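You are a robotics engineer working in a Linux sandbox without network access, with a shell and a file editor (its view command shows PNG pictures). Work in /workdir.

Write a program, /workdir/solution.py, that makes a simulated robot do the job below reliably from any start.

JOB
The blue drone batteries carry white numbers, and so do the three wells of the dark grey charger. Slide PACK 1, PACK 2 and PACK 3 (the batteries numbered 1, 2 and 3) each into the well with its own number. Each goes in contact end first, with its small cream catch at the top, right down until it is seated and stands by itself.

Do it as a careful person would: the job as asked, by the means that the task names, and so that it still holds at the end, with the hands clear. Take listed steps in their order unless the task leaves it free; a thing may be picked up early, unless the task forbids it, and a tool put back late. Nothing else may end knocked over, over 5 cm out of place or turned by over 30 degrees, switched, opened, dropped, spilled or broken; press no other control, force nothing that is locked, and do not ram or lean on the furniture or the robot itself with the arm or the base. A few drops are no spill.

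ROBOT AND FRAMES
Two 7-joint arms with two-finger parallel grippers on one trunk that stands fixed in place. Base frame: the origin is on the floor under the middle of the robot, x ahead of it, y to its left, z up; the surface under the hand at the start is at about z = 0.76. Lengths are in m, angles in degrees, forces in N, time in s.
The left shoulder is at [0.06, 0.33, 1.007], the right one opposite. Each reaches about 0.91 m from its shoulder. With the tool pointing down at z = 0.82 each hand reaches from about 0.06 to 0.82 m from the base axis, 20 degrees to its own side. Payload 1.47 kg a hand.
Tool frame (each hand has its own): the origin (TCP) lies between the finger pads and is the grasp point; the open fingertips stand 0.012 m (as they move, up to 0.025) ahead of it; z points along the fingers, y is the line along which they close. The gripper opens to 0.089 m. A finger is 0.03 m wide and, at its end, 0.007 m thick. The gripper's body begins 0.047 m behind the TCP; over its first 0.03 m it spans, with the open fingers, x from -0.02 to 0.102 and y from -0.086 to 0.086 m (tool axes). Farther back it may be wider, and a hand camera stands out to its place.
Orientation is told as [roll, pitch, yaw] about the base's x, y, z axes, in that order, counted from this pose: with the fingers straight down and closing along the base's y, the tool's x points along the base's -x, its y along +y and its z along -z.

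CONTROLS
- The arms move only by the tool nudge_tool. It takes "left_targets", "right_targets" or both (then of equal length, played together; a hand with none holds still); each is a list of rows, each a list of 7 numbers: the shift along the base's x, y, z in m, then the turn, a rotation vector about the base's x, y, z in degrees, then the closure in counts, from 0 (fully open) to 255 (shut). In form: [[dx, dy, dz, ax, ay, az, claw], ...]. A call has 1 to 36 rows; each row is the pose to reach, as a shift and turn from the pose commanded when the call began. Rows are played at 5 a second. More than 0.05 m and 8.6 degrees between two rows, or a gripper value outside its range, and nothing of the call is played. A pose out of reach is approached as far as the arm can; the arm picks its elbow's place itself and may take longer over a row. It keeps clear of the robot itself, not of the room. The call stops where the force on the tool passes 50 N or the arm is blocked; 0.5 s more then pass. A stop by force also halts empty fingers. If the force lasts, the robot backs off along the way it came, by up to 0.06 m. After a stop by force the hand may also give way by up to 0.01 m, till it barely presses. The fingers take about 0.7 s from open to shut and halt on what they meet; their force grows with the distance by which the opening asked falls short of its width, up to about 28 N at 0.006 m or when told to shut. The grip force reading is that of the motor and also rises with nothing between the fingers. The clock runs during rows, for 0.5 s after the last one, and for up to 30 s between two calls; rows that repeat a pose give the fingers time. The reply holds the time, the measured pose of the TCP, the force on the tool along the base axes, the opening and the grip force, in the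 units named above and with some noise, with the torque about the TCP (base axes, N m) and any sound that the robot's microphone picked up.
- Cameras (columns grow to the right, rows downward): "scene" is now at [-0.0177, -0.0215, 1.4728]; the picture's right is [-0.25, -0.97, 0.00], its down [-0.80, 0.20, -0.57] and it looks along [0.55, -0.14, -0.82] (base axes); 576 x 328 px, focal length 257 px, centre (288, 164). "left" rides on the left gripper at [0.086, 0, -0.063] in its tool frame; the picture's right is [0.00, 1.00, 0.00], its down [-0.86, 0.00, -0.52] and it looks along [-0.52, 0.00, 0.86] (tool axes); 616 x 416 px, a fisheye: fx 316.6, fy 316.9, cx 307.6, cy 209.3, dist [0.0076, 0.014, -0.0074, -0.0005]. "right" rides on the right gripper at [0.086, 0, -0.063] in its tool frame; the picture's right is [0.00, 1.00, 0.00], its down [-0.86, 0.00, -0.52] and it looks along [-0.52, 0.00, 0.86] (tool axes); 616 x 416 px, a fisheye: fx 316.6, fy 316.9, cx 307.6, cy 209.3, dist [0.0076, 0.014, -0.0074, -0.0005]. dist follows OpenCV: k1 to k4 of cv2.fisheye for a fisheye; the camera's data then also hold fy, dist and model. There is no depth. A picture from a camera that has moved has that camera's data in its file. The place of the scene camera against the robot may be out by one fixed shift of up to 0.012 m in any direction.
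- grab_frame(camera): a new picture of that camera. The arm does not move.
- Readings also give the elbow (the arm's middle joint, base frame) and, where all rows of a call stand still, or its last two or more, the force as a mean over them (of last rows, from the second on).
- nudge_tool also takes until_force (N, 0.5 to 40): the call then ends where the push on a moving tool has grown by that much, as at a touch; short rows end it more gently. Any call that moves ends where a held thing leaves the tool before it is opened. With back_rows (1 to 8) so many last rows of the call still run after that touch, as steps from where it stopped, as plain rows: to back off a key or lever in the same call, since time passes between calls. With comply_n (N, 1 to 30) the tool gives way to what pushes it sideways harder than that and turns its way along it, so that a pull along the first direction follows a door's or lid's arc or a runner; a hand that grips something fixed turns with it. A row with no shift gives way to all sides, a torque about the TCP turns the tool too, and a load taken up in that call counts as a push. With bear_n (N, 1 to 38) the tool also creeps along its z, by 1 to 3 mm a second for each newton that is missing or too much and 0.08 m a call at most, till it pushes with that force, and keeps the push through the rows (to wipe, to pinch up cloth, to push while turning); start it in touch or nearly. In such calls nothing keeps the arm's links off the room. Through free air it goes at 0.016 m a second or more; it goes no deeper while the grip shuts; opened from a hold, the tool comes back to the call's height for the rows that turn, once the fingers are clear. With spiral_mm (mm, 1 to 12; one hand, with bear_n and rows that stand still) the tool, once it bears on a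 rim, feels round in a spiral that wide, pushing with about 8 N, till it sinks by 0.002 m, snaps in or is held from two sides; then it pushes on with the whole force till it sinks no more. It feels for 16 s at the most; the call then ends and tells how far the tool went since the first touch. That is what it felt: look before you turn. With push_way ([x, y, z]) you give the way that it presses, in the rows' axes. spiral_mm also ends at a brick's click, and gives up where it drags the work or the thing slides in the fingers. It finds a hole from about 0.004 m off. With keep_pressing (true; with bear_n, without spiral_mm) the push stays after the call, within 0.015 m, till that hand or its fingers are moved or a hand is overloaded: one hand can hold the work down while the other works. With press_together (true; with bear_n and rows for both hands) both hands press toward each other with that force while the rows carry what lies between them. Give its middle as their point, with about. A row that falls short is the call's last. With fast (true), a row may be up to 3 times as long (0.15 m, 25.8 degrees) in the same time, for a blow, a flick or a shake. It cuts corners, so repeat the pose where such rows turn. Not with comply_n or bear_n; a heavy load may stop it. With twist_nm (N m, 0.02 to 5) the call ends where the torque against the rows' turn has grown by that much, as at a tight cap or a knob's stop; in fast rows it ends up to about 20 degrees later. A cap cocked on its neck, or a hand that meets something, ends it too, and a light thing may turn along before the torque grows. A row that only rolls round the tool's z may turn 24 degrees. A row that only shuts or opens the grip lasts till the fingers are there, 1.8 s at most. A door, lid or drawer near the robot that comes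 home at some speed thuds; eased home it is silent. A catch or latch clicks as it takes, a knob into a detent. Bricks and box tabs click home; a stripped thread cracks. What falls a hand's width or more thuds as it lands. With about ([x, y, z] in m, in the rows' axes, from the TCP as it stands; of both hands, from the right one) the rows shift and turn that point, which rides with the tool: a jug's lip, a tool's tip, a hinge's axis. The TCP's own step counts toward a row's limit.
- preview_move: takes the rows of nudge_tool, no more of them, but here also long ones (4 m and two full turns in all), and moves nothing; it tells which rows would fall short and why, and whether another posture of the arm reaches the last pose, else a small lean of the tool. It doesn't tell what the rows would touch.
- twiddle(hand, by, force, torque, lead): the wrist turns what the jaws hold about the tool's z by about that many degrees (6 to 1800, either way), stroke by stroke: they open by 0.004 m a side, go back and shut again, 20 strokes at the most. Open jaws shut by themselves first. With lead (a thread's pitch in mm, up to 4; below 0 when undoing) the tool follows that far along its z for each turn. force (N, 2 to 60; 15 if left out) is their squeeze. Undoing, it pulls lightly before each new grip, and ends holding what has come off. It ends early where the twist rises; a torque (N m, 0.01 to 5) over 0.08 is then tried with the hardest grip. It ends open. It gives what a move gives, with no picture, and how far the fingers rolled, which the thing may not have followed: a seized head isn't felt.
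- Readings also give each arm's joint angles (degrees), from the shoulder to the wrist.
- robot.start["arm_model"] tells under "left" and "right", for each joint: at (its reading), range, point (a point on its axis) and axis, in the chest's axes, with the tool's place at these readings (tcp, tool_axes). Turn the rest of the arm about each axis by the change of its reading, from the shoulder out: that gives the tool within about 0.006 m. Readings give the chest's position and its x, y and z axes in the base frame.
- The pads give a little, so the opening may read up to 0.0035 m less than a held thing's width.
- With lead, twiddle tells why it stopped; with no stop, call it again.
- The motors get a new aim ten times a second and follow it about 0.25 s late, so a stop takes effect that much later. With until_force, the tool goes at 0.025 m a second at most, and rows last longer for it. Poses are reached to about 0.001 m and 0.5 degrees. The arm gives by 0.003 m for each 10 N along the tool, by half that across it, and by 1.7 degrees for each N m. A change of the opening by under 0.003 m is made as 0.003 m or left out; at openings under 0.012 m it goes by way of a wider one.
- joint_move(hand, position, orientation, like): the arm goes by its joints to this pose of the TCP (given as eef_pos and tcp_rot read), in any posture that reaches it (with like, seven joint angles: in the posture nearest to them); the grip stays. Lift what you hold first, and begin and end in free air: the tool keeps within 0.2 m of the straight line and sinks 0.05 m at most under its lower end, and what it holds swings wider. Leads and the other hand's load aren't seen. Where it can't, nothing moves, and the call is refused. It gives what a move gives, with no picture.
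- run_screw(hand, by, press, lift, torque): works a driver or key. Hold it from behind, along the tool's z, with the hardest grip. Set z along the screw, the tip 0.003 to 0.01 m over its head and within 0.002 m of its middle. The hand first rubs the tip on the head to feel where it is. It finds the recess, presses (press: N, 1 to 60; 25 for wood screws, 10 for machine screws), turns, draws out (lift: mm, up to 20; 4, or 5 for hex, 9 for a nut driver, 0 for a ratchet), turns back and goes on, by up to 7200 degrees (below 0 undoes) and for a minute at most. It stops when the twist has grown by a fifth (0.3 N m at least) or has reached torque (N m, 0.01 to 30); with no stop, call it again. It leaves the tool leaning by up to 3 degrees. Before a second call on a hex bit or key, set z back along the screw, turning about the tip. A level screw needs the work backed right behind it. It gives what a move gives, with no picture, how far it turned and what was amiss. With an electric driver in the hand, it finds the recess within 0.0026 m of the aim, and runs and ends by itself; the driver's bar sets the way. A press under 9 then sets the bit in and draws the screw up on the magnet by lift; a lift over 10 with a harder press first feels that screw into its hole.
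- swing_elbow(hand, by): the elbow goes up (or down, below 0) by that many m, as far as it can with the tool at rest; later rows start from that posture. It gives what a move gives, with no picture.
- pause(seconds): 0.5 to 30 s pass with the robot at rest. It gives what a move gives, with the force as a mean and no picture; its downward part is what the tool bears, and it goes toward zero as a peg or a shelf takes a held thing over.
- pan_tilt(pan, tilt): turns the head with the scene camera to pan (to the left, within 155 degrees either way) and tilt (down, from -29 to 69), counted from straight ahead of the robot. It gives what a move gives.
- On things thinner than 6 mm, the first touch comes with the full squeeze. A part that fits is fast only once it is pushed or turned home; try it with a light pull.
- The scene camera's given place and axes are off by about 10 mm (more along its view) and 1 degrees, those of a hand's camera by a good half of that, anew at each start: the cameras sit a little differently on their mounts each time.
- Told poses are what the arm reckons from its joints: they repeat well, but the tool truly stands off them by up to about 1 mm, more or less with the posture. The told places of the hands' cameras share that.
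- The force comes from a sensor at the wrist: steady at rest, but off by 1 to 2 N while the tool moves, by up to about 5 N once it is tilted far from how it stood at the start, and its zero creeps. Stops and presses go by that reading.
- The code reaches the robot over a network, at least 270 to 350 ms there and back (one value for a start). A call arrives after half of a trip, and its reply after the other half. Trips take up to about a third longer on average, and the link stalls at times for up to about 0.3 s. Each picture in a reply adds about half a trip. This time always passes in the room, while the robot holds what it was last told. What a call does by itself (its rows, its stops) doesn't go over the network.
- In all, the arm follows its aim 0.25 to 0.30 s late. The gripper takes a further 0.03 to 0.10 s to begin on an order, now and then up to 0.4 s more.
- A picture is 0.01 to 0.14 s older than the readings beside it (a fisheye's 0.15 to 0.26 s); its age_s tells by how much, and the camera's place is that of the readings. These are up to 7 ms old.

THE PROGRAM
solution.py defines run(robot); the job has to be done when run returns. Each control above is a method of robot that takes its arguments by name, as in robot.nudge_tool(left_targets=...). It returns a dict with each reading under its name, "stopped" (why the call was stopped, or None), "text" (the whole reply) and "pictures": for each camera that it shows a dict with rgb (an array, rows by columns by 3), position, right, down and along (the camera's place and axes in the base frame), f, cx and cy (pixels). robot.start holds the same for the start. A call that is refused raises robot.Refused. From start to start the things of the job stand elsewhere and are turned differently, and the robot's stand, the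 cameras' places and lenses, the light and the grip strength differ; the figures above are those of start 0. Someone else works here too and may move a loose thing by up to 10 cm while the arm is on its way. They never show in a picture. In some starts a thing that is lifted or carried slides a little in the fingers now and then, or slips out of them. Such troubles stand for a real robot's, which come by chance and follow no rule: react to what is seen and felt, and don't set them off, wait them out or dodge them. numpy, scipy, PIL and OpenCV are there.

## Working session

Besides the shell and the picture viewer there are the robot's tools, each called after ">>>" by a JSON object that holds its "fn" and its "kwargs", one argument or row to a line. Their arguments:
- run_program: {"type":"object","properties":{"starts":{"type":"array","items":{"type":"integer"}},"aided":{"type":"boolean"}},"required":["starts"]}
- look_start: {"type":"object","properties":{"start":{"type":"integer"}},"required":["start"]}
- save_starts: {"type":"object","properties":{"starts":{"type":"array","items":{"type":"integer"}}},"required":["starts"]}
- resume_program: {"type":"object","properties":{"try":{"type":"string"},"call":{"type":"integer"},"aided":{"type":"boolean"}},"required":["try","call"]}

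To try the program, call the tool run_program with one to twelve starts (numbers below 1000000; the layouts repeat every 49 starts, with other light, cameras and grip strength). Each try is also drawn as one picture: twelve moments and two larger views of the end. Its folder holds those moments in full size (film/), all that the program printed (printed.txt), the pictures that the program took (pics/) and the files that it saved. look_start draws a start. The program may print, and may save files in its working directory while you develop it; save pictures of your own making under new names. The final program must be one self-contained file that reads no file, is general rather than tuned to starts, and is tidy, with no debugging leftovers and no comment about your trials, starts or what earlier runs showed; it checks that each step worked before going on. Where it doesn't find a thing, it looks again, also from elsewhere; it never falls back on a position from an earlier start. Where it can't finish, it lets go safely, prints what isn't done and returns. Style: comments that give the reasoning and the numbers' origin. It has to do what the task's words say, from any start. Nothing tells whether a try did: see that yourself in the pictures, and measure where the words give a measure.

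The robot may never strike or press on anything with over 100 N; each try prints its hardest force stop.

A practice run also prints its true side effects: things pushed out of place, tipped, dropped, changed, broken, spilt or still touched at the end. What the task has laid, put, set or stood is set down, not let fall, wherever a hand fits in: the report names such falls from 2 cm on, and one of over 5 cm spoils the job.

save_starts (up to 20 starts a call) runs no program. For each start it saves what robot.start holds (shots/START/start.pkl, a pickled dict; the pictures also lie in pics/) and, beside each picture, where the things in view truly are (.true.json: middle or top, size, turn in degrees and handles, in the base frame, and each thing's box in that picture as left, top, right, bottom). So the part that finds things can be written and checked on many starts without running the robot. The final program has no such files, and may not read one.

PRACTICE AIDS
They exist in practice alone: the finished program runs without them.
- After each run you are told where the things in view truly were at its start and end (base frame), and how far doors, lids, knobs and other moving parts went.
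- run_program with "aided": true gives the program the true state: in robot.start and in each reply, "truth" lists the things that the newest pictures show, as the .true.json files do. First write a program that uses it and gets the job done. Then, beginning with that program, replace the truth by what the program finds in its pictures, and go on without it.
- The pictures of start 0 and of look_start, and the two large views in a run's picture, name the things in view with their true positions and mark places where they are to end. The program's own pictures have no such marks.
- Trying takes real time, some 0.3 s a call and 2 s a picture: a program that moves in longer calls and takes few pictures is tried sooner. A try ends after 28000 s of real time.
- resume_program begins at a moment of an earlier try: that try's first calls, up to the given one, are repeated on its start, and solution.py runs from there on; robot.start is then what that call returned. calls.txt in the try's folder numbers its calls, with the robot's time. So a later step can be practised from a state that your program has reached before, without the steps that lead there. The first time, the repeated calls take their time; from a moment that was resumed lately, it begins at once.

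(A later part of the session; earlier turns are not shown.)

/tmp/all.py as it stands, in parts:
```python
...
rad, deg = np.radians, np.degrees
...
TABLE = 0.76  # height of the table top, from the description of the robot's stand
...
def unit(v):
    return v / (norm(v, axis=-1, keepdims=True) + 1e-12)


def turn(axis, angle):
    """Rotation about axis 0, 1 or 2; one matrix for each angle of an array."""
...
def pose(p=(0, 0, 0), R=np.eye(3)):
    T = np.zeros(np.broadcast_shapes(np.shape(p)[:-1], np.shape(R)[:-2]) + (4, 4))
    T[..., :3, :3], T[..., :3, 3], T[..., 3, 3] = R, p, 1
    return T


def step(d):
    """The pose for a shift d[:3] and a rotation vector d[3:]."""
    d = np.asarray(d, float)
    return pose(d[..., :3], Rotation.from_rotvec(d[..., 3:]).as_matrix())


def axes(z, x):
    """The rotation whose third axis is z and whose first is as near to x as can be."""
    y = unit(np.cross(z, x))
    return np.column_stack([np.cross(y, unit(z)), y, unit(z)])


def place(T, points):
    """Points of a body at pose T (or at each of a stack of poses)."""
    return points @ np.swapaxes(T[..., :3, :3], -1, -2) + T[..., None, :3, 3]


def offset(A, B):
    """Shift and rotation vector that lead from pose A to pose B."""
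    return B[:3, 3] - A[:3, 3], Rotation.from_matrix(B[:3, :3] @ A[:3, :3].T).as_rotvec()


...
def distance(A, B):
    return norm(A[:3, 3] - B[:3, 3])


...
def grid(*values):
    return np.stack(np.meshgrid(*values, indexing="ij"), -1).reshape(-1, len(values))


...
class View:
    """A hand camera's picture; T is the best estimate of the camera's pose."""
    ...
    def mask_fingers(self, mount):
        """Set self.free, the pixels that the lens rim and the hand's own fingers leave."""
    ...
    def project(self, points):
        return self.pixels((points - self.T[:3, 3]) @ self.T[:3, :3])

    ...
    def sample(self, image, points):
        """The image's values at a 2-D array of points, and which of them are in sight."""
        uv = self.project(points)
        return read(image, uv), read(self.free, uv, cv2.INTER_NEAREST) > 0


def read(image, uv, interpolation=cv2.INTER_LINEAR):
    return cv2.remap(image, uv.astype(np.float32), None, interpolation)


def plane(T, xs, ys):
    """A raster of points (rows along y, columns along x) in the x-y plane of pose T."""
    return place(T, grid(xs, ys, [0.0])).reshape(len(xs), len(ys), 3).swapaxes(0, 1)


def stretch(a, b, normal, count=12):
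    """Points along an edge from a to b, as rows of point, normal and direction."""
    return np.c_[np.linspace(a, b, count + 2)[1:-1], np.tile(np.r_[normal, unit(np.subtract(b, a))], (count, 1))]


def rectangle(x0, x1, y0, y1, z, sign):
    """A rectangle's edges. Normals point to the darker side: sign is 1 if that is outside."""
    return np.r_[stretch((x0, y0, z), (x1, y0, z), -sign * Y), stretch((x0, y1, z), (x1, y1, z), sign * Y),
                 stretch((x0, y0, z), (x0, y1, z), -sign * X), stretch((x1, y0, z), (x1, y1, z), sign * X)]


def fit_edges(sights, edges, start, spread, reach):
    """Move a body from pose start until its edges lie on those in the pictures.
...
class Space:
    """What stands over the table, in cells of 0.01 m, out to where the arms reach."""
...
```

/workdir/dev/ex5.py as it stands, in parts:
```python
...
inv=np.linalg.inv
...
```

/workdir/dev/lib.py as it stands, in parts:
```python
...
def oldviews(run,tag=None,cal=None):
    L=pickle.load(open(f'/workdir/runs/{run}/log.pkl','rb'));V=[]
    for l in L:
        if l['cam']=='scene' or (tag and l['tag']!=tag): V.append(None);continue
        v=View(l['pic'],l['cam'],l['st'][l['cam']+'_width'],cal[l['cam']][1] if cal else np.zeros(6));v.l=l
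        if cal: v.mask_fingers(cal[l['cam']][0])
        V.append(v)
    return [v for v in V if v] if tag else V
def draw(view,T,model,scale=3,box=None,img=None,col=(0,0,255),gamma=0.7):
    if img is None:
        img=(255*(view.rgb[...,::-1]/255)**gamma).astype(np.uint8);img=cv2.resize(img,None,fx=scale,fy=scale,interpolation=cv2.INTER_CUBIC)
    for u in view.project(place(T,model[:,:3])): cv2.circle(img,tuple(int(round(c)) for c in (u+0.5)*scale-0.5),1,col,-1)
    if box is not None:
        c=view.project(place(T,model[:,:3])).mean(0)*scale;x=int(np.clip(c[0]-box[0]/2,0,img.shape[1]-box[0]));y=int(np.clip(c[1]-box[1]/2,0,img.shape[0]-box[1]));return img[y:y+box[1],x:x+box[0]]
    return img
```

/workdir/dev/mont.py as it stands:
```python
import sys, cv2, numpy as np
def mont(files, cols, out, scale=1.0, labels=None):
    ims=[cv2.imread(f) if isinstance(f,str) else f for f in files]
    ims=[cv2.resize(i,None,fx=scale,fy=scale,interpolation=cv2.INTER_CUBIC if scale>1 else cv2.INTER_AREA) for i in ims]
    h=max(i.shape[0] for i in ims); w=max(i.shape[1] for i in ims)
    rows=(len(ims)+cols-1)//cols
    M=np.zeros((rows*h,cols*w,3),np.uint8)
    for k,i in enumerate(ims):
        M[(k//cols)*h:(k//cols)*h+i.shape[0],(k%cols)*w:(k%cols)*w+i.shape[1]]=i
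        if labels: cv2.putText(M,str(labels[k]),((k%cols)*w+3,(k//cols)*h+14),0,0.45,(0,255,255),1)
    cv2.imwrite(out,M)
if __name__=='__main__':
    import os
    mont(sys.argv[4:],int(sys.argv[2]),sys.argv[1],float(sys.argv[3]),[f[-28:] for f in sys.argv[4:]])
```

View /workdir/v/a.png

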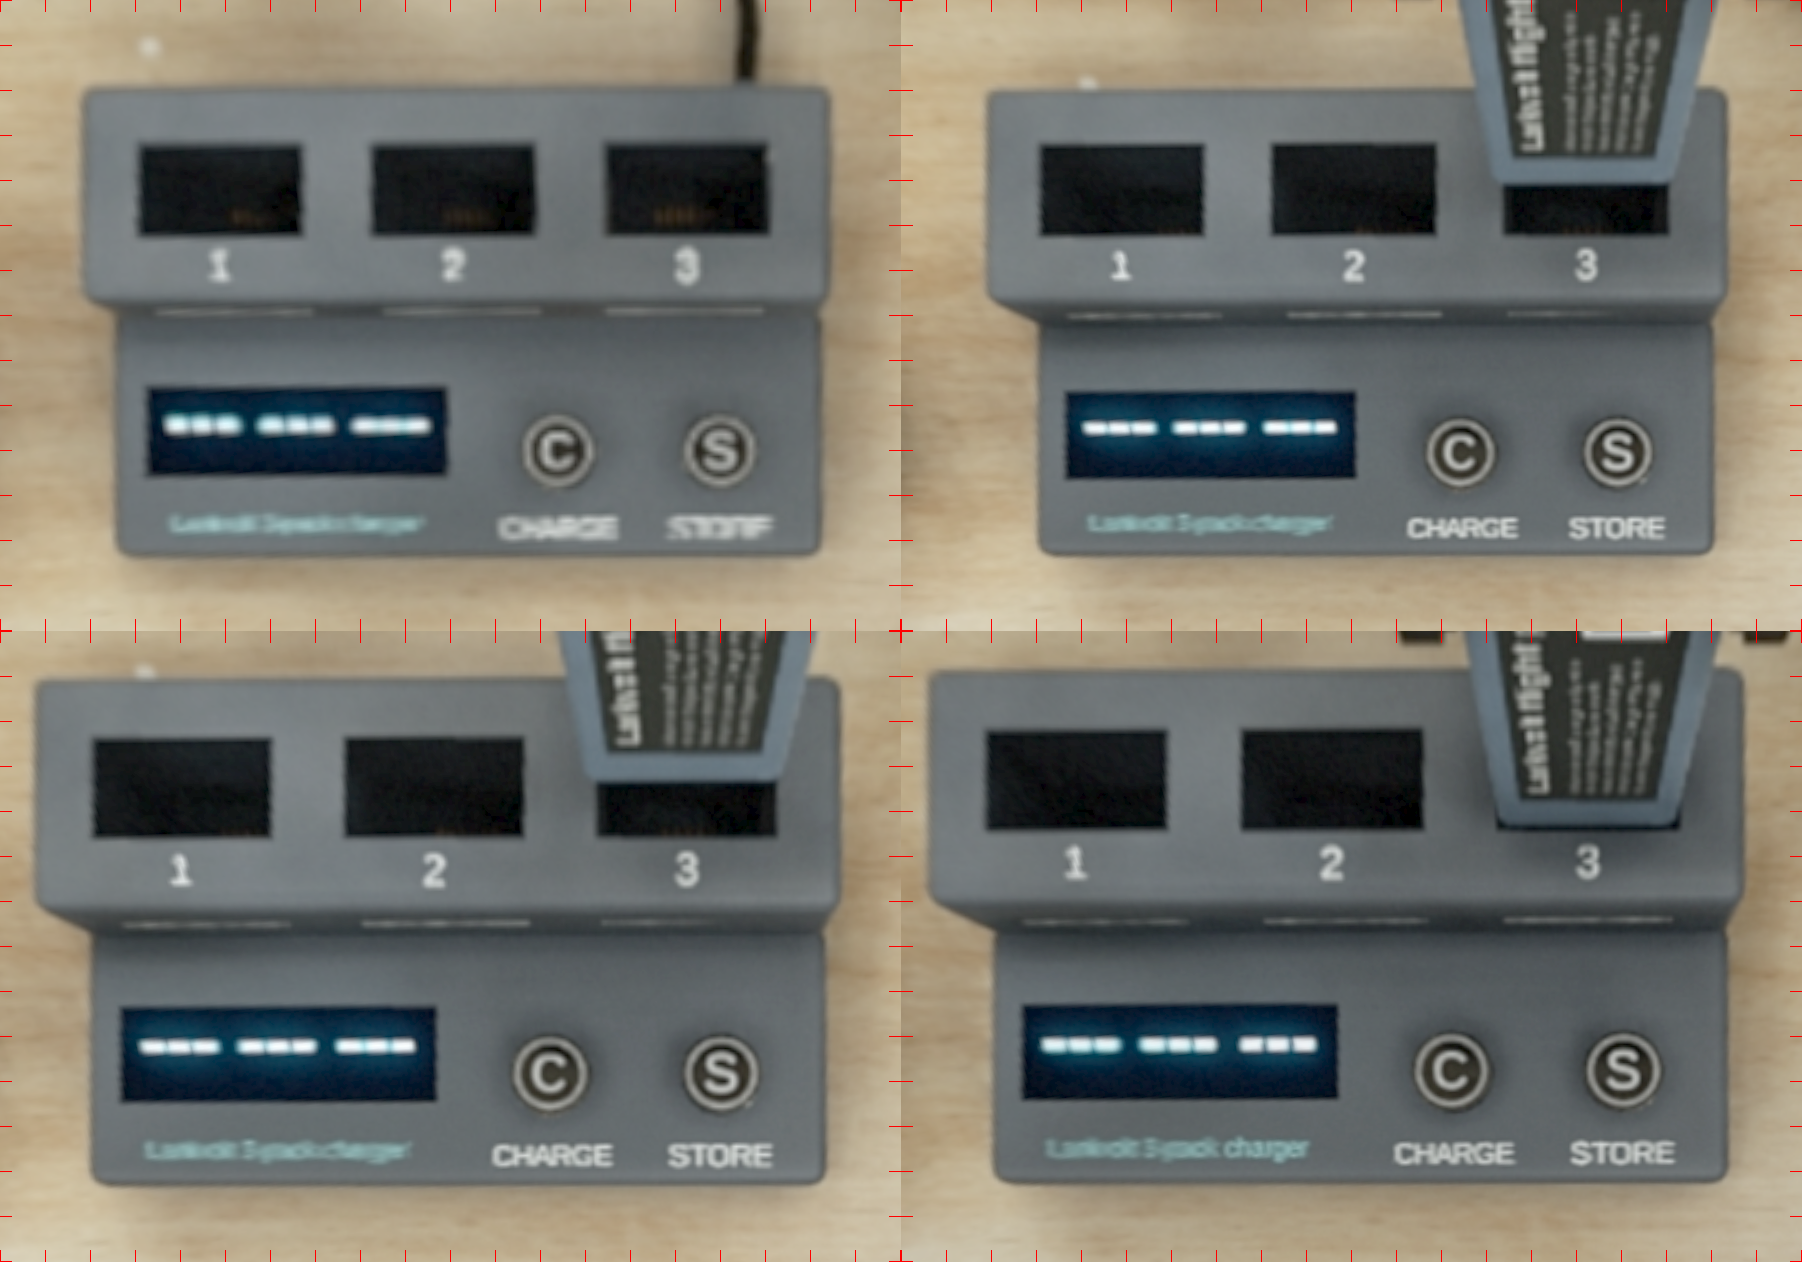

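View /workdir/v/b.png

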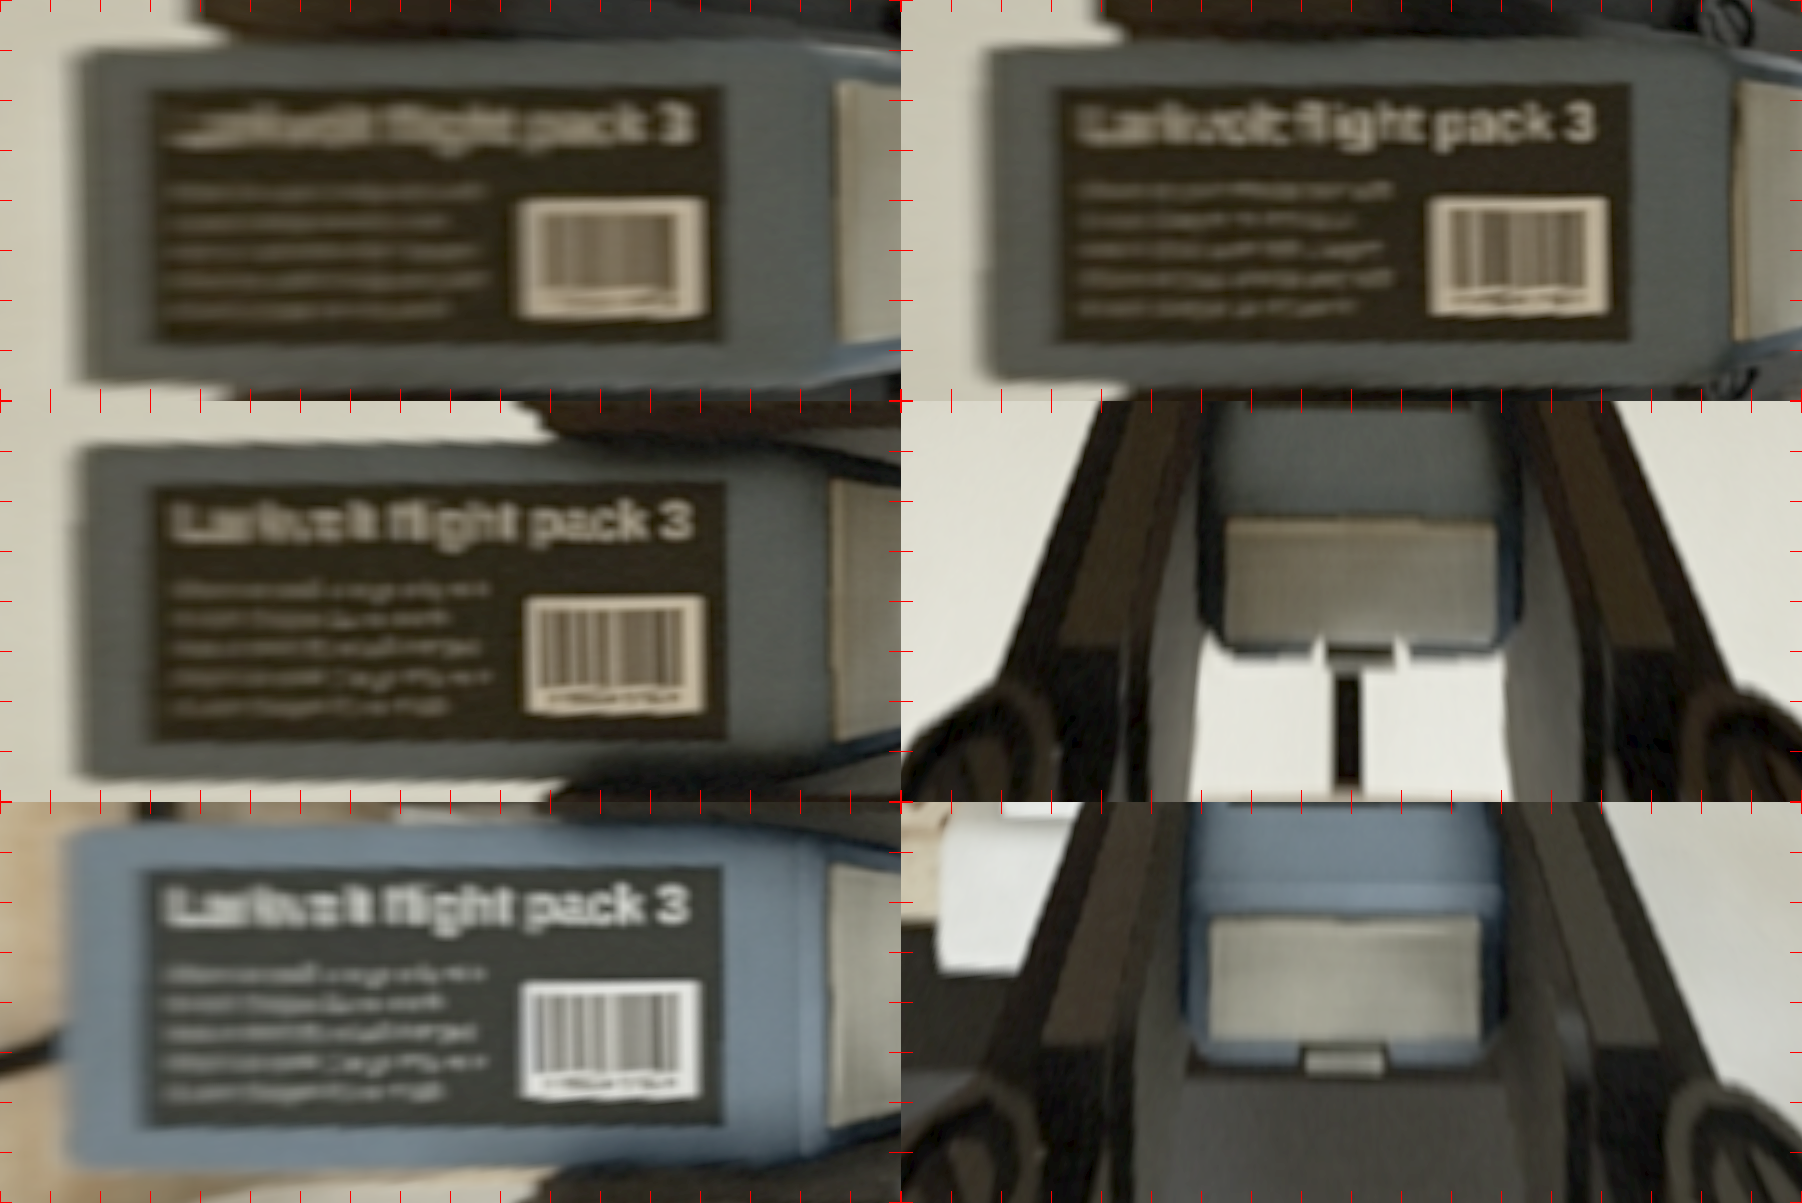

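```bash
cd /workdir && cat > parts/p5_things.py <<'E'

# ---------------------------------------------------------------- drawings to compare with

FINE = 0.0005  # cell of the drawings of faces and digits
# Middle lines of the digits, in hundredths of their height. The 4 is there to be told apart.
STROKES = {
    1: [[(-27, 22), (0, 41), (3, 41), (3, -41)], [(-27, -42), (29, -42)]],
    2: [[(-23, 22), (-17, 37), (0, 43), (17, 38), (22, 20), (12, 2), (-15, -20), (-26, -42), (28, -42)]],
    3: [[(-24, 26), (-15, 39), (0, 43), (17, 38), (22, 22), (14, 6), (-5, 1), (16, -4), (25, -20),
         (18, -38), (0, -44), (-18, -39), (-26, -25)]],
    4: [[(16, -43), (16, 42), (10, 42), (-30, -22), (33, -22)]],
}


def paint(half, cell, ground, boxes):
    """A raster about the origin, filled with boxes (x0, x1, y0, y1, value)."""
    x, y = np.meshgrid(*(cell * np.arange(-round(h / cell), round(h / cell) + 1) for h in half))
    image = np.full(x.shape, ground, np.float32)
    for x0, x1, y0, y1, value in boxes:
        image[(x >= x0) & (x <= x1) & (y >= y0) & (y <= y1)] = value
    return image


def digit_drawing(number, height):
    canvas = np.zeros((121, 101), np.uint8)
    cv2.polylines(canvas, [np.array(s, np.int32) + (50, 60) for s in STROKES[number]], False, 255, 17)
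    scale = height / 100 / FINE
    return cv2.resize(canvas.astype(np.float32), None, fx=scale, fy=scale, interpolation=cv2.INTER_AREA)


def likeness(views, T, drawing):
    """Correlation of a drawing, laid in the x-y plane of T, with the views that face it. It
    may shift by 0.0015 m; nearer views count more. Zero if no view shows it."""
    raster = plane(T, *((np.arange(n + 6) - (n + 5) / 2) * FINE for n in drawing.shape[::-1]))
    total = weights = 0.0
    for view in views:
        to_eye = view.T[:3, 3] - T[:3, 3]
        facing = abs(unit(to_eye) @ T[:3, 2])
        patch, seen = view.sample(view.grey, raster)
        if facing > 0.3 and seen.mean() > 0.95:
            pixel = norm(to_eye) / view.focal[0] / np.sqrt(facing)
            blurred = cv2.GaussianBlur(drawing, (0, 0), 0.7 * pixel / FINE)
            total += cv2.matchTemplate(patch, blurred, cv2.TM_CCOEFF_NORMED).max() / pixel ** 4
            weights += 1 / pixel ** 4
    return total / weights if weights else 0.0


def read_digit(views, T, height):
    """How like each digit the print at T is."""
    return {number: likeness(views, T, digit_drawing(number, height)) for number in STROKES}


def mosaic(views, shade, height, cell):
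    """The table seen from above, true for things of one height: shade(view) from the view that
    looks most steeply at each place. Returns it and the pose of its first cell."""
    origin = pose([*Space.FIRST[:2], height])
    raster = plane(origin, *(np.arange(0, n * Space.CELL, cell) for n in Space.SHAPE[:2]))
    image, nearest = np.full(raster.shape[:2], np.nan, np.float32), np.full(raster.shape[:2], 1.5)
    for view in views:
        values, seen = view.sample(shade(view), raster)
        slant = norm(raster[..., :2] - view.T[:2, 3], axis=2) / (view.T[2, 3] - height)
        better = seen & (slant < nearest)
        image[better], nearest[better] = values[better], slant[better]
    return np.nan_to_num(image, nan=np.nanmedian(image)), origin


def best_places(image, origin, cell, drawing, headings, method, count):
    """The poses where a square drawing fits a mosaic best, more than 0.03 m apart."""
    half = len(drawing) // 2
    turned = (ndimage.rotate(drawing, -deg(a), reshape=False, order=1, mode="nearest") for a in headings)
    padded = np.pad(image, half, mode="edge")
    scores = np.array([cv2.matchTemplate(padded, d, method) for d in turned])
    best, found = scores.max(0), []
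    for _ in range(count):
        row, column = np.unravel_index(best.argmax(), best.shape)
        found.append(origin @ pose([column * cell, row * cell, 0], turn(2, headings[scores[:, row, column].argmax()])))
        cv2.circle(best, (int(column), int(row)), round(0.03 / cell), float(best.min()), -1)
    return found


# ---------------------------------------------------------------- batteries

# A battery's frame: x towards the catch end, z out of the face with the number and the catch;
# the face opposite carries a label. All sizes of battery and charger are measured on the parts.
PACK = np.array([0.037, 0.0175, 0.0095])  # half its length, width and thickness
ROUNDING = 0.0035  # radius of its four long edges
DIGIT_AT, DIGIT_HEIGHT = pose([-0.03, 0, PACK[2]]), 0.0088
LABEL, BARCODE = (-0.0298, 0.0275, -0.0128, 0.0128), (0.0074, 0.0254, -0.0015, 0.0103)
NUMBER_FACE = paint((0.035, 0.012), FINE, 0, [(-0.033, -0.027, -0.004, 0.004, 0.7), (0.028, 0.037, -0.004, 0.004, 1)])
LABEL_FACE = paint((0.034, 0.015), FINE, 0.45, [(*LABEL, 0.15), (-0.028, 0.024, -0.011, -0.007, 0.4), (*BARCODE, 0.85)])
LABEL_EDGES = np.r_[rectangle(*LABEL, -PACK[2], -1), rectangle(*BARCODE, -PACK[2], 1)]


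def pack_outline(T, view):
    """The edges of a battery's silhouette as the view sees it."""
    eye, edges = (inv(T) @ view.T)[:3, 3], []
    centres = grid([0], [-1, 1], [-1, 1]) * (PACK - ROUNDING)
    for centre, side in itertools.product(centres, (-1, 1)):
        away = (centre - eye) * [0, 1, 1]
        normal = turn(0, side * np.arccos(max(-ROUNDING / norm(away), -1))) @ unit(away)
        if np.all((centres - centre) @ normal < 1e-9):
            touch = centre + ROUNDING * normal
            edges.append(stretch(touch - PACK[0] * X, touch + PACK[0] * X, normal, 24))
    for end, (k, j), side in itertools.product((-1, 1), ((1, 2), (2, 1)), (-1, 1)):
        if (end * eye[0] > PACK[0]) != (side * eye[k] > PACK[k]):  # one of the two faces shows
            normal, half = end * X + side * np.eye(3)[k], (PACK[j] - ROUNDING) * np.eye(3)[j]
            edges.append(stretch(normal * PACK - half, normal * PACK + half, normal, 12 if j == 1 else 5))
    return np.concatenate(edges)


def fit_lying(views, T, reach):
    """Refine the place and heading of a battery on the table from its blue outline."""
    up = abs(T[2, :3]) > 0.9
    sights = [(v, v.rgb[..., 2].astype(np.float32) - v.rgb[..., 0], v.free) for v in views]
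    return fit_edges(sights, pack_outline, T, np.r_[np.where(up, 0, 0.01), np.where(up, 0.2, 0)], reach)


def blueness(view):
    """Log of blue over red, counted from the picture's median so that a colour cast drops out.
    Batteries lie about 0.7 above the table; bluer things must not outdo them."""
    ratio = np.log((view.rgb[..., 2] + np.float32(20)) / (view.rgb[..., 0] + np.float32(20)))
    ratio -= np.median(ratio[view.free > 0])
    return np.minimum(ratio, 0.8)


def nearest_views(views, T, count):
    showing = [v for v in views if v.sample(v.grey, place(T, grid([-0.035, 0.035], [-0.015, 0.015], [0]))[None])[1].all()]
    return sorted(showing, key=lambda v: distance(v.T, T))[:count]


def face_likeness(views, T):
    """How like a battery at T the views look, going by whichever of its big faces shows."""
    scores = []
    for side, drawing in ((1, NUMBER_FACE), (-1, LABEL_FACE)):
        facing = [v for v in views if side * (inv(T) @ v.T)[2, 3] > PACK[2]]
        scores.append(likeness(facing, T @ pose(side * PACK * Z), drawing))
    return max(scores)


class Pack:
    """A battery lying on the table: its pose, and how like each digit its number looks."""

    def __init__(self, T, score, views):
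        self.T, self.score = T, score
        self.digits = read_digit([v for v in views if (inv(T) @ v.T)[2, 3] > 0], T @ DIGIT_AT, DIGIT_HEIGHT)

    def lead(self, number):
        """By how much the number is likelier than any other."""
        return self.digits[number] - max(v for k, v in self.digits.items() if k != number)


def find_packs(views, rolls=(0,)):
    """All batteries in the views. rolls: how they may lie, in quarter turns from number up."""
    cell = 0.002
    image, origin = mosaic(views, blueness, TABLE + 1.7 * PACK[2], cell)
    inside = paint((0.05, 0.05), cell, 0, [(-0.034, 0.034, -0.015, 0.015, 1)])
    around = paint((0.05, 0.05), cell, 0, [(-0.046, 0.046, -0.027, 0.027, 1), (-0.039, 0.039, -0.02, 0.02, 0)])
    drawing = inside / inside.sum() - 0.6 * around / around.sum()
    found = []
    for spot in best_places(image, origin, cell, drawing, rad(np.arange(0, 180, 7.5)), cv2.TM_CCORR, 14):
        close = nearest_views(views, spot, 3)
        for roll in rolls if close else ():
            T = pose([*spot[:2, 3], TABLE + PACK[2 - roll % 2]], spot[:3, :3] @ turn(0, roll * np.pi / 2))
            T, share = fit_lying(close, T, 0.006 * close[0].focal[0] / distance(close[0].T, T))
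            for way in (T, pose(T[:3, 3], turn(2, np.pi) @ T[:3, :3])):
                score = face_likeness(close, way)
                if score > 0.55 and share > 0.4:
                    found.append(Pack(way, score, close))
    found.sort(key=lambda pack: -pack.score)
    return [p for k, p in enumerate(found) if all(distance(p.T, o.T) > 0.03 for o in found[:k])]


def fit_held(view, expected, closing):
    """The pose of a battery in a grip, from its label, or None if that is not seen. Between
    pads that close along its axis `closing` it can only have slid and swung in their plane."""
    rows, columns = np.indices(LABEL_FACE.shape)[:, ::5, ::5].reshape(2, -1)
    points = np.c_[(columns - LABEL_FACE.shape[1] // 2) * FINE, (rows - LABEL_FACE.shape[0] // 2) * FINE,
                   np.full(len(rows), -PACK[2])]
    wanted = cv2.GaussianBlur(LABEL_FACE, (0, 0), 2)[rows, columns]
    image, loose = cv2.GaussianBlur(view.grey, (0, 0), 2), np.arange(3) != closing
    for most in (0.003, 0.018):
        slides = np.arange(-most, most + 1e-4, 0.0015)
        moves = grid(slides, slides, slides / 0.025)  # a swing moves the label's ends as much
        change = np.zeros((len(moves), 6))
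        change[:, np.flatnonzero(loose)], change[:, 3 + closing] = moves[:, :2], moves[:, 2]
        poses = expected @ step(change)
        shades = read(image, view.project(place(poses, points)))
        T = poses[(unit(shades - shades.mean(1, keepdims=True)) @ (wanted - wanted.mean())).argmax()]
        spread = np.r_[np.where(loose, 0.003, 0.002), rad(np.where(loose, 0.7, 4))]
        T, share = fit_edges([(view, view.grey, view.free)], lambda *_: LABEL_EDGES, T, spread, 4)
        if share > 0.7 and face_likeness([view], T) > 0.6:
            return T
    return None


# ---------------------------------------------------------------- charger

# The charger's frame: the mouth of its middle well; x along the wells, the display at -y.
RIM, WELL_DEPTH, PITCH = TABLE + 0.038, 0.028, 0.052
WELLS = [(x - 0.0184, x + 0.0184, -0.0104, 0.0104) for x in (-PITCH, 0, PITCH)]
DISPLAY, DISPLAY_DROP = (-0.076, -0.005, -0.0655, -0.0445), 0.016
CHARGER_EDGES = np.concatenate([rectangle(*well, 0, -1) for well in WELLS] + [rectangle(*DISPLAY, -DISPLAY_DROP, -1)])


def charger_drawing(half, cell):
    """Log brightness from above: the table, the case, the black wells and the display."""
    return paint(half, cell, 1, [(-0.084, 0.084, -0.083, 0.023, 0), (*DISPLAY, -0.3)] + [(*w, -1) for w in WELLS])


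def fit_charger(views, T, hiding, reach):
    """Refine the charger's pose, leaving out what the batteries at the poses `hiding` cover.
    Its height and tilt may give as much as the camera's pose may be out."""
    sights = []
    for view in views:
        usable = view.free.copy()
        for pack in hiding:
            corners = view.project(place(pack, grid(*[(-1, 1)] * 3) * (PACK + 0.001)))
            cv2.fillConvexPoly(usable, cv2.convexHull(corners.astype(np.int32)), 0)
        sights.append((view, view.grey, usable))
    return fit_edges(sights, lambda *_: CHARGER_EDGES, T, [0.01, 0.01, 0.001, rad(0.2), rad(0.2), 0.1], reach)


def find_charger(views, hiding):
    """The charger's pose, or None. hiding(T): the batteries in the way if it stands at T."""
    cell = 0.003
    image, origin = mosaic(views, lambda v: np.log(v.grey + 10), RIM, cell)
    drawing, found = charger_drawing((0.132, 0.132), cell), []
    for spot in best_places(image, origin, cell, drawing, rad(np.arange(0, 360, 5)), cv2.TM_CCOEFF, 6):
        close = nearest_views(views, spot, 3)
        if close:
            found.append(fit_charger(close, spot, hiding(spot), 0.006 * close[0].focal[0] / distance(close[0].T, spot)))
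    T, share = max(found, key=lambda fit: fit[1], default=(None, 0))
    return T if share > 0.6 else None


def read_wells(views, T):
    """Where along the charger the well of each number is, or None if that cannot be read."""
    places = (-PITCH, 0, PITCH)
    digits = [read_digit(views, T @ pose([x, -0.017, 0]), 0.007) for x in places]
    ranked = sorted(((sum(d[n] for d, n in zip(digits, order)), order)
                     for order in itertools.permutations((1, 2, 3))), reverse=True)
    (best, order), (second, _) = ranked[:2]
    return dict(zip(order, places)) if best > 1.8 and best - second > 0.1 else None

E
cat > /tmp/t9.py <<'E'
exec(open('/workdir/dev/lib.py').read())
C=pickle.load(open('/tmp/C.pkl','rb'));out=[]
def rep(P):
    for p in P: print('  ',p.T[:3,3],round(deg(np.arctan2(p.T[1,0],p.T[0,0])),1),'up',p.T[2,2].round(),round(p.score,2),{k:round(float(v),2) for k,v in p.digits.items()})
for run,(cal,V) in C.items():
    t=time.time();P=find_packs(V);print(run,time.time()-t);rep(P)
    t=time.time();T=find_charger(V,lambda T:[]);print(time.time()-t,T[:3,3],deg(np.arctan2(T[1,0],T[0,0])),read_wells(V,T),[read_digit(V,T@pose([x,-.017,0]),.007) for x in(-PITCH,)])
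    m,_=mosaic(V,blueness,0.776,0.002);out.append(np.dstack([np.clip(m.T[::-1,::-1]*280+30,0,255).astype(np.uint8)]*3)[:,250:])
A=oldviews('010_start16',None,C['010_start16'][0])
for k in(16,19,22):
    t=time.time();P=find_packs(A[k:k+3],(0,1,2,3));print(k,time.time()-t);rep(P)
A=oldviews('008_start0',None,C['006_start0'][0])
G=pose([0,0,.037],np.array([[0,0,-1],[0,-1,0],[-1,0,0.]]))
for i,d in((1,.08),(2,.035),(3,0),(5,0),(7,0),(8,0),(9,0)):
    v=A[i];t=time.time();E=v.tool@pose(d*Z)@G;T=fit_held(v,E@step([.008,0,-.005,0,.2,0]),1);dt=time.time()-t
    if T is None: print(i,None);continue
    d,w=offset(np.eye(4),inv(E)@T);print(i,round(dt,2),d*1e3,deg(w).round(2),face_likeness([v],T))
    if i in(1,7): out.append(draw(v,T,LABEL_EDGES,3,(850,500)))
    if i>=7:
        c=find_charger([v],lambda c:[T]);print('   ch',c[:3,3],deg(offset(pose(R=turn(2,rad(90))),c)[1]).round(2),read_wells([v],c),'bottom in well',(inv(c)@T@[-.037,0,0,1])*1e3)
        if i>7: out.append(draw(v,c,CHARGER_EDGES,3,(850,500)))
mont(out,2,'v/a.png')
E
python3 /tmp/t9.py
```

```text
006_start0 1.5848720073699951
   [0.8225 0.062  0.7695] 84.2 up 1.0 0.9 {1: 0.68, 2: 0.64, 3: 0.72, 4: 0.96}
   [0.6988 0.09   0.7695] 135.5 up 1.0 0.9 {1: 0.82, 2: 0.8, 3: 0.91, 4: 0.84}
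   [ 0.6496 -0.2625  0.7695] 2.6 up 1.0 0.83 {1: 0.82, 2: 0.76, 3: 0.86, 4: 0.85}
   [ 0.4279 -0.4553  0.7695] -2.1 up 1.0 0.77 {1: 0.31, 2: 0.25, 3: 0.25, 4: 0.63}Traceback (most recent call last):
  File "/tmp/t9.py", line 7, in <module>
    t=time.time();T=find_charger(V,lambda T:[]);print(time.time()-t,T[:3,3],deg(np.arctan2(T[1,0],T[0,0])),read_wells(V,T),[read_digit(V,T@pose([x,-.017,0]),.007) for x in(-PITCH,)])
                                                                    ~^^^^^^
TypeError: 'NoneType' object is not subscriptable
```

```bash
cd /workdir && cat > /tmp/t10.py <<'E'
exec(open('/workdir/dev/lib.py').read())
C=pickle.load(open('/tmp/C.pkl','rb'));out=[]
for run,(cal,views) in C.items():
    cell=0.003
    image, origin = mosaic(views, lambda v: np.log(v.grey + 10), RIM, cell)
    drawing= charger_drawing((0.132, 0.132), cell)
    for spot in best_places(image, origin, cell, drawing, rad(np.arange(0, 360, 5)), cv2.TM_CCOEFF, 6):
        close = nearest_views(views, spot, 3)
        if close:
            T,q=fit_charger(close, spot, [], 0.006 * close[0].focal[0] / distance(close[0].T, spot));print(spot[:2,3],deg(np.arctan2(spot[1,0],spot[0,0])).round(),T[:3,3],q)
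    out.append(np.dstack([np.clip((image.T[::-1,::-1]-2.5)*80,0,255).astype(np.uint8)]*3))
mont(out,2,'v/a.png',1.2)
E
python3 /tmp/t10.py
```

```text
[ 0.866 -1.001] 35.0 [ 0.8619 -1.0013  0.7976] 0.26548672566371684
[ 0.902 -0.98 ] 30.0 [ 0.9001 -0.9772  0.7983] 0.22569444444444445
[ 0.917 -0.944] 0.0 [ 0.9144 -0.94    0.7971] 0.37543859649122807
[ 0.842 -1.022] 50.0 [ 0.8445 -1.0124  0.7977] 0.26159554730983303
[ 0.431 -0.191] -90.0 [ 0.4333 -0.1847  0.7972] 0.34235976789168276
[ 0.917 -1.01 ] 180.0 [ 0.9384 -1.0133  0.7974] 0.4375
[ 0.425 -0.188] -90.0 [ 0.431  -0.1855  0.7973] 0.3027027027027027
[ 1.094 -1.058] -85.0 [ 1.0983 -1.0589  0.7981] 0.234375
[ 1.091 -1.025] -90.0 [ 1.101  -1.0267  0.7982] 0.3411458333333333
[ 0.842 -1.079] 90.0 [ 0.8377 -1.0742  0.7981] 0.4270833333333333
[ 0.842 -1.019] 85.0 [ 0.8378 -1.0216  0.798 ] 0.2994791666666667
[ 0.908 -0.947] 5.0 [ 0.9076 -0.9395  0.7976] 0.3463541666666667
```

View /workdir/v/a.png

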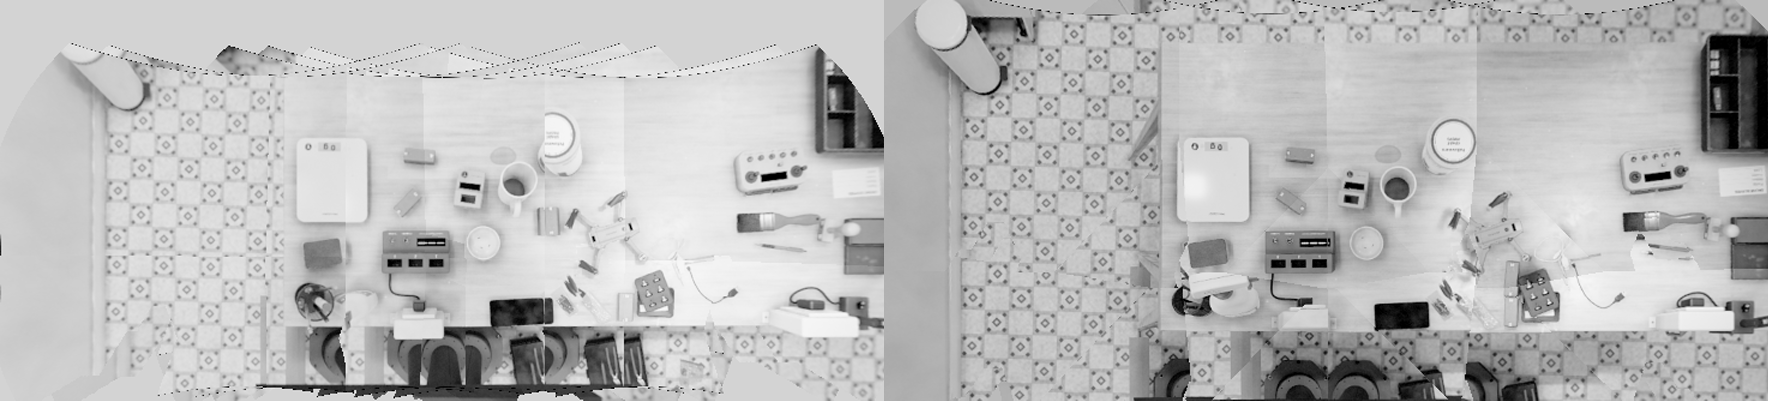

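```bash
cd /workdir && python3 - <<'E'
s=open('parts/p5_things.py').read()
a=s.index('def charger_drawing');b=s.index('def fit_charger')
s=s[:a]+s[b:]
s=s.replace('''    drawing, found = charger_drawing((0.132, 0.132), cell), []
    for spot in best_places(image, origin, cell, drawing, rad(np.arange(0, 360, 5)), cv2.TM_CCOEFF, 6):
        close = nearest_views(views, spot, 3)
''','''    # Log brightness of table, case, display and wells, drawn about the middle of the case.
    boxes = np.array([(-0.084, 0.084, -0.083, 0.023, 0), (*DISPLAY, -0.3)] + [(*well, -1) for well in WELLS])
    drawing, found = paint((0.102, 0.102), cell, 0.9, boxes + [0, 0, 0.03, 0.03, 0]), []
    for middle in best_places(image, origin, cell, drawing, rad(np.arange(0, 360, 5)), cv2.TM_CCOEFF_NORMED, 8):
        spot = middle @ pose(0.03 * Y)
        close = nearest_views(views, spot, 3)
''')
s=s.replace('''            for way in (T, pose(T[:3, 3], turn(2, np.pi) @ T[:3, :3])):
                score = face_likeness(close, way)
                if score > 0.55 and share > 0.4:
                    found.append(Pack(way, score, close))
    found.sort(key=lambda pack: -pack.score)
''','''            for way in (T, pose(T[:3, 3], turn(2, np.pi) @ T[:3, :3])):
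                score = face_likeness(close, way)
                if score > 0.55 and share > 0.4:
                    found.append(Pack(way, score, close))
    found.sort(key=lambda pack: -pack.score - max(pack.digits.values()))
''')
open('parts/p5_things.py','w').write(s)
E
python3 /tmp/t9.py
```

```text
006_start0 1.4571952819824219
   [0.8225 0.062  0.7695] 84.2 up 1.0 0.9 {1: 0.68, 2: 0.64, 3: 0.72, 4: 0.96}
   [0.6988 0.09   0.7695] 135.5 up 1.0 0.9 {1: 0.82, 2: 0.8, 3: 0.91, 4: 0.84}
   [ 0.6496 -0.2625  0.7695] 2.6 up 1.0 0.83 {1: 0.82, 2: 0.76, 3: 0.86, 4: 0.85}
   [ 0.4279 -0.4553  0.7695] 177.9 up 1.0 0.68 {1: 0.78, 2: 0.81, 3: 0.84, 4: 0.81}
0.8142619132995605 [0.5425 0.0707 0.7982] 90.26129670357862 None [{1: np.float64(0.827911954377464), 2: np.float64(0.7667407694370219), 3: np.float64(0.8587587244025153), 4: np.float64(0.8547796277228296)}]
010_start16 1.4783222675323486
   [0.8208 0.0639 0.7695] 84.1 up 1.0 0.83 {1: 0.65, 2: 0.61, 3: 0.68, 4: 0.96}
   [0.7004 0.0886 0.7695] -123.9 up 1.0 0.76 {1: 0.83, 2: 0.78, 3: 0.89, 4: 0.8}
   [ 0.5038 -0.4552  0.7695] 174.5 up 1.0 0.67 {1: 0.87, 2: 0.79, 3: 0.87, 4: 0.8}
   [ 0.4245 -0.4537  0.7695] 178.1 up 1.0 0.74 {1: 0.77, 2: 0.81, 3: 0.79, 4: 0.75}
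0.7723596096038818 [0.5413 0.0725 0.7981] 90.41283805887261 None [{1: np.float64(0.8133688069979351), 2: np.float64(0.7629678119471885), 3: np.float64(0.8313062692129002), 4: np.float64(0.801824564626797)}]
16 1.3763604164123535
   [ 0.4264 -0.4558  0.7695] 178.1 up 1.0 0.65 {1: 0.67, 2: 0.94, 3: 0.76, 4: 0.6}
19 1.5929629802703857
   [ 0.5036 -0.4569  0.7695] 174.9 up 1.0 0.59 {1: 0.95, 2: 0.8, 3: 0.81, 4: 0.71}
22 1.2570180892944336
   [0.8222 0.0615 0.7695] 83.9 up 1.0 0.75 {1: 0.62, 2: 0.55, 3: 0.62, 4: 0.97}
   [0.7013 0.0862 0.7695] -124.1 up 1.0 0.71 {1: 0.68, 2: 0.77, 3: 0.96, 4: 0.64}
1 0.01 [ 7.591  -0.4106 -3.9231] [ 0.09 -1.29  0.16] 0.6916912198066711
2 0.01 [ 2.0855 -0.1152 -0.7746] [-0.    0.39 -0.13] 0.8556495308876038
3 0.01 [ 0.429   0.3811 -0.4837] [0.05 0.35 0.04] 0.8240439295768738
5 0.01 [ 0.1952  0.0793 -0.4906] [-0.04  0.62 -0.28] 0.7918147444725037
7 0.01 [ 0.0136  0.1214 -0.4364] [-0.11  0.39 -0.3 ] 0.8116512298583984
   ch [0.542  0.0707 0.7975] [0.02 0.04 0.2 ] {1: -0.052, 2: 0, 3: 0.052} bottom in well [  50.6904    0.1008  122.0604 1000.    ]
8 0.01 [ 0.0317  0.1206 -0.4393] [-0.11  0.46 -0.31] 0.8166475892066956
   ch [0.5414 0.0703 0.7969] [ 0.06 -0.01  0.16] {1: -0.052, 2: 0, 3: 0.052} bottom in well [  50.7018   -0.9273   23.6453 1000.    ]
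9 0.01 [ 0.0912  0.1142 -0.4007] [-0.09  0.67 -0.29] 0.8066826462745665
   ch [0.5411 0.0706 0.7975] [-0.02 -0.04  0.25] {1: -0.052, 2: 0, 3: 0.052} bottom in well [  51.4682   -0.4565    3.3327 1000.    ]
```

```bash
cd /workdir && cat > /tmp/t11.py <<'E'
exec(open('/workdir/dev/lib.py').read())
import json
C=pickle.load(open('/tmp/C.pkl','rb'));cal=C['006_start0'][0]
A=oldviews('008_start0',None,cal)
def ticks(f,n,g=.5):
    f=np.ascontiguousarray((255*(f/255)**g).astype(np.uint8));h,w=f.shape[:2]
    f[h//2,::4]=(0,0,255);f[::4,w//2]=(0,0,255)
    return f
out=[]
for i in(0,6):
    v=A[i];t=[t for t in v.l['truth'] if t['name']=='drone battery' and t['centre'][2]>0.8][0]
    T=pose(t['centre'],axes(np.array([0,.6,.8]),np.array([0,-.8,.6])))
    out.append(ticks(v.sample(v.rgb,plane(T@pose(-PACK*X,np.c_[Y,Z,X]),np.arange(-250,251)*1e-4,np.arange(-200,201)*1e-4))[0][...,::-1],50))
n=0
for f in sorted(glob.glob('runs/005_start0/pics/0*_left.png'))[1:]:
    j=json.load(open(f[:-3]+'json'));j['rgb']=cv2.imread(f)[...,::-1]
    v=View(j,'left',.0888,cal['left'][1]);v.mask_fingers(cal['left'][0])
    c,q=fit_charger([v],pose([.541,.07,RIM],turn(2,rad(90))),[],6);print(f,q,(inv(c)@v.T)[:3,3])
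    if q>.6 and n<2:
        n+=1
        for x in(-PITCH,0,PITCH):
            im=ticks(v.sample(v.rgb,plane(c@pose([x,0,-.028]),np.arange(-250,251)*1e-4,np.arange(200,-201,-1)*1e-4))[0][...,::-1],50,.35);cv2.rectangle(im,(66,96),(434,304),(0,255,0));out.append(im)
mont(out,4,'v/a.png',.9)
E
python3 /tmp/t11.py
```

```text
runs/005_start0/pics/004_left.png 0.8177083333333334 [0.0042 0.0651 0.164 ]
runs/005_start0/pics/006_left.png 0.8072916666666666 [0.0043 0.065  0.1243]
runs/005_start0/pics/009_left.png 0.8229166666666666 [ 0.005  -0.0006  0.1789]
runs/005_start0/pics/011_left.png 1.0 [ 0.0228 -0.0674  0.1235]
runs/005_start0/pics/014_left.png 1.0 [ 0.0887 -0.0997  0.0834]
runs/005_start0/pics/017_left.png 0.8947368421052632 [-0.045  -0.092   0.0838]
```

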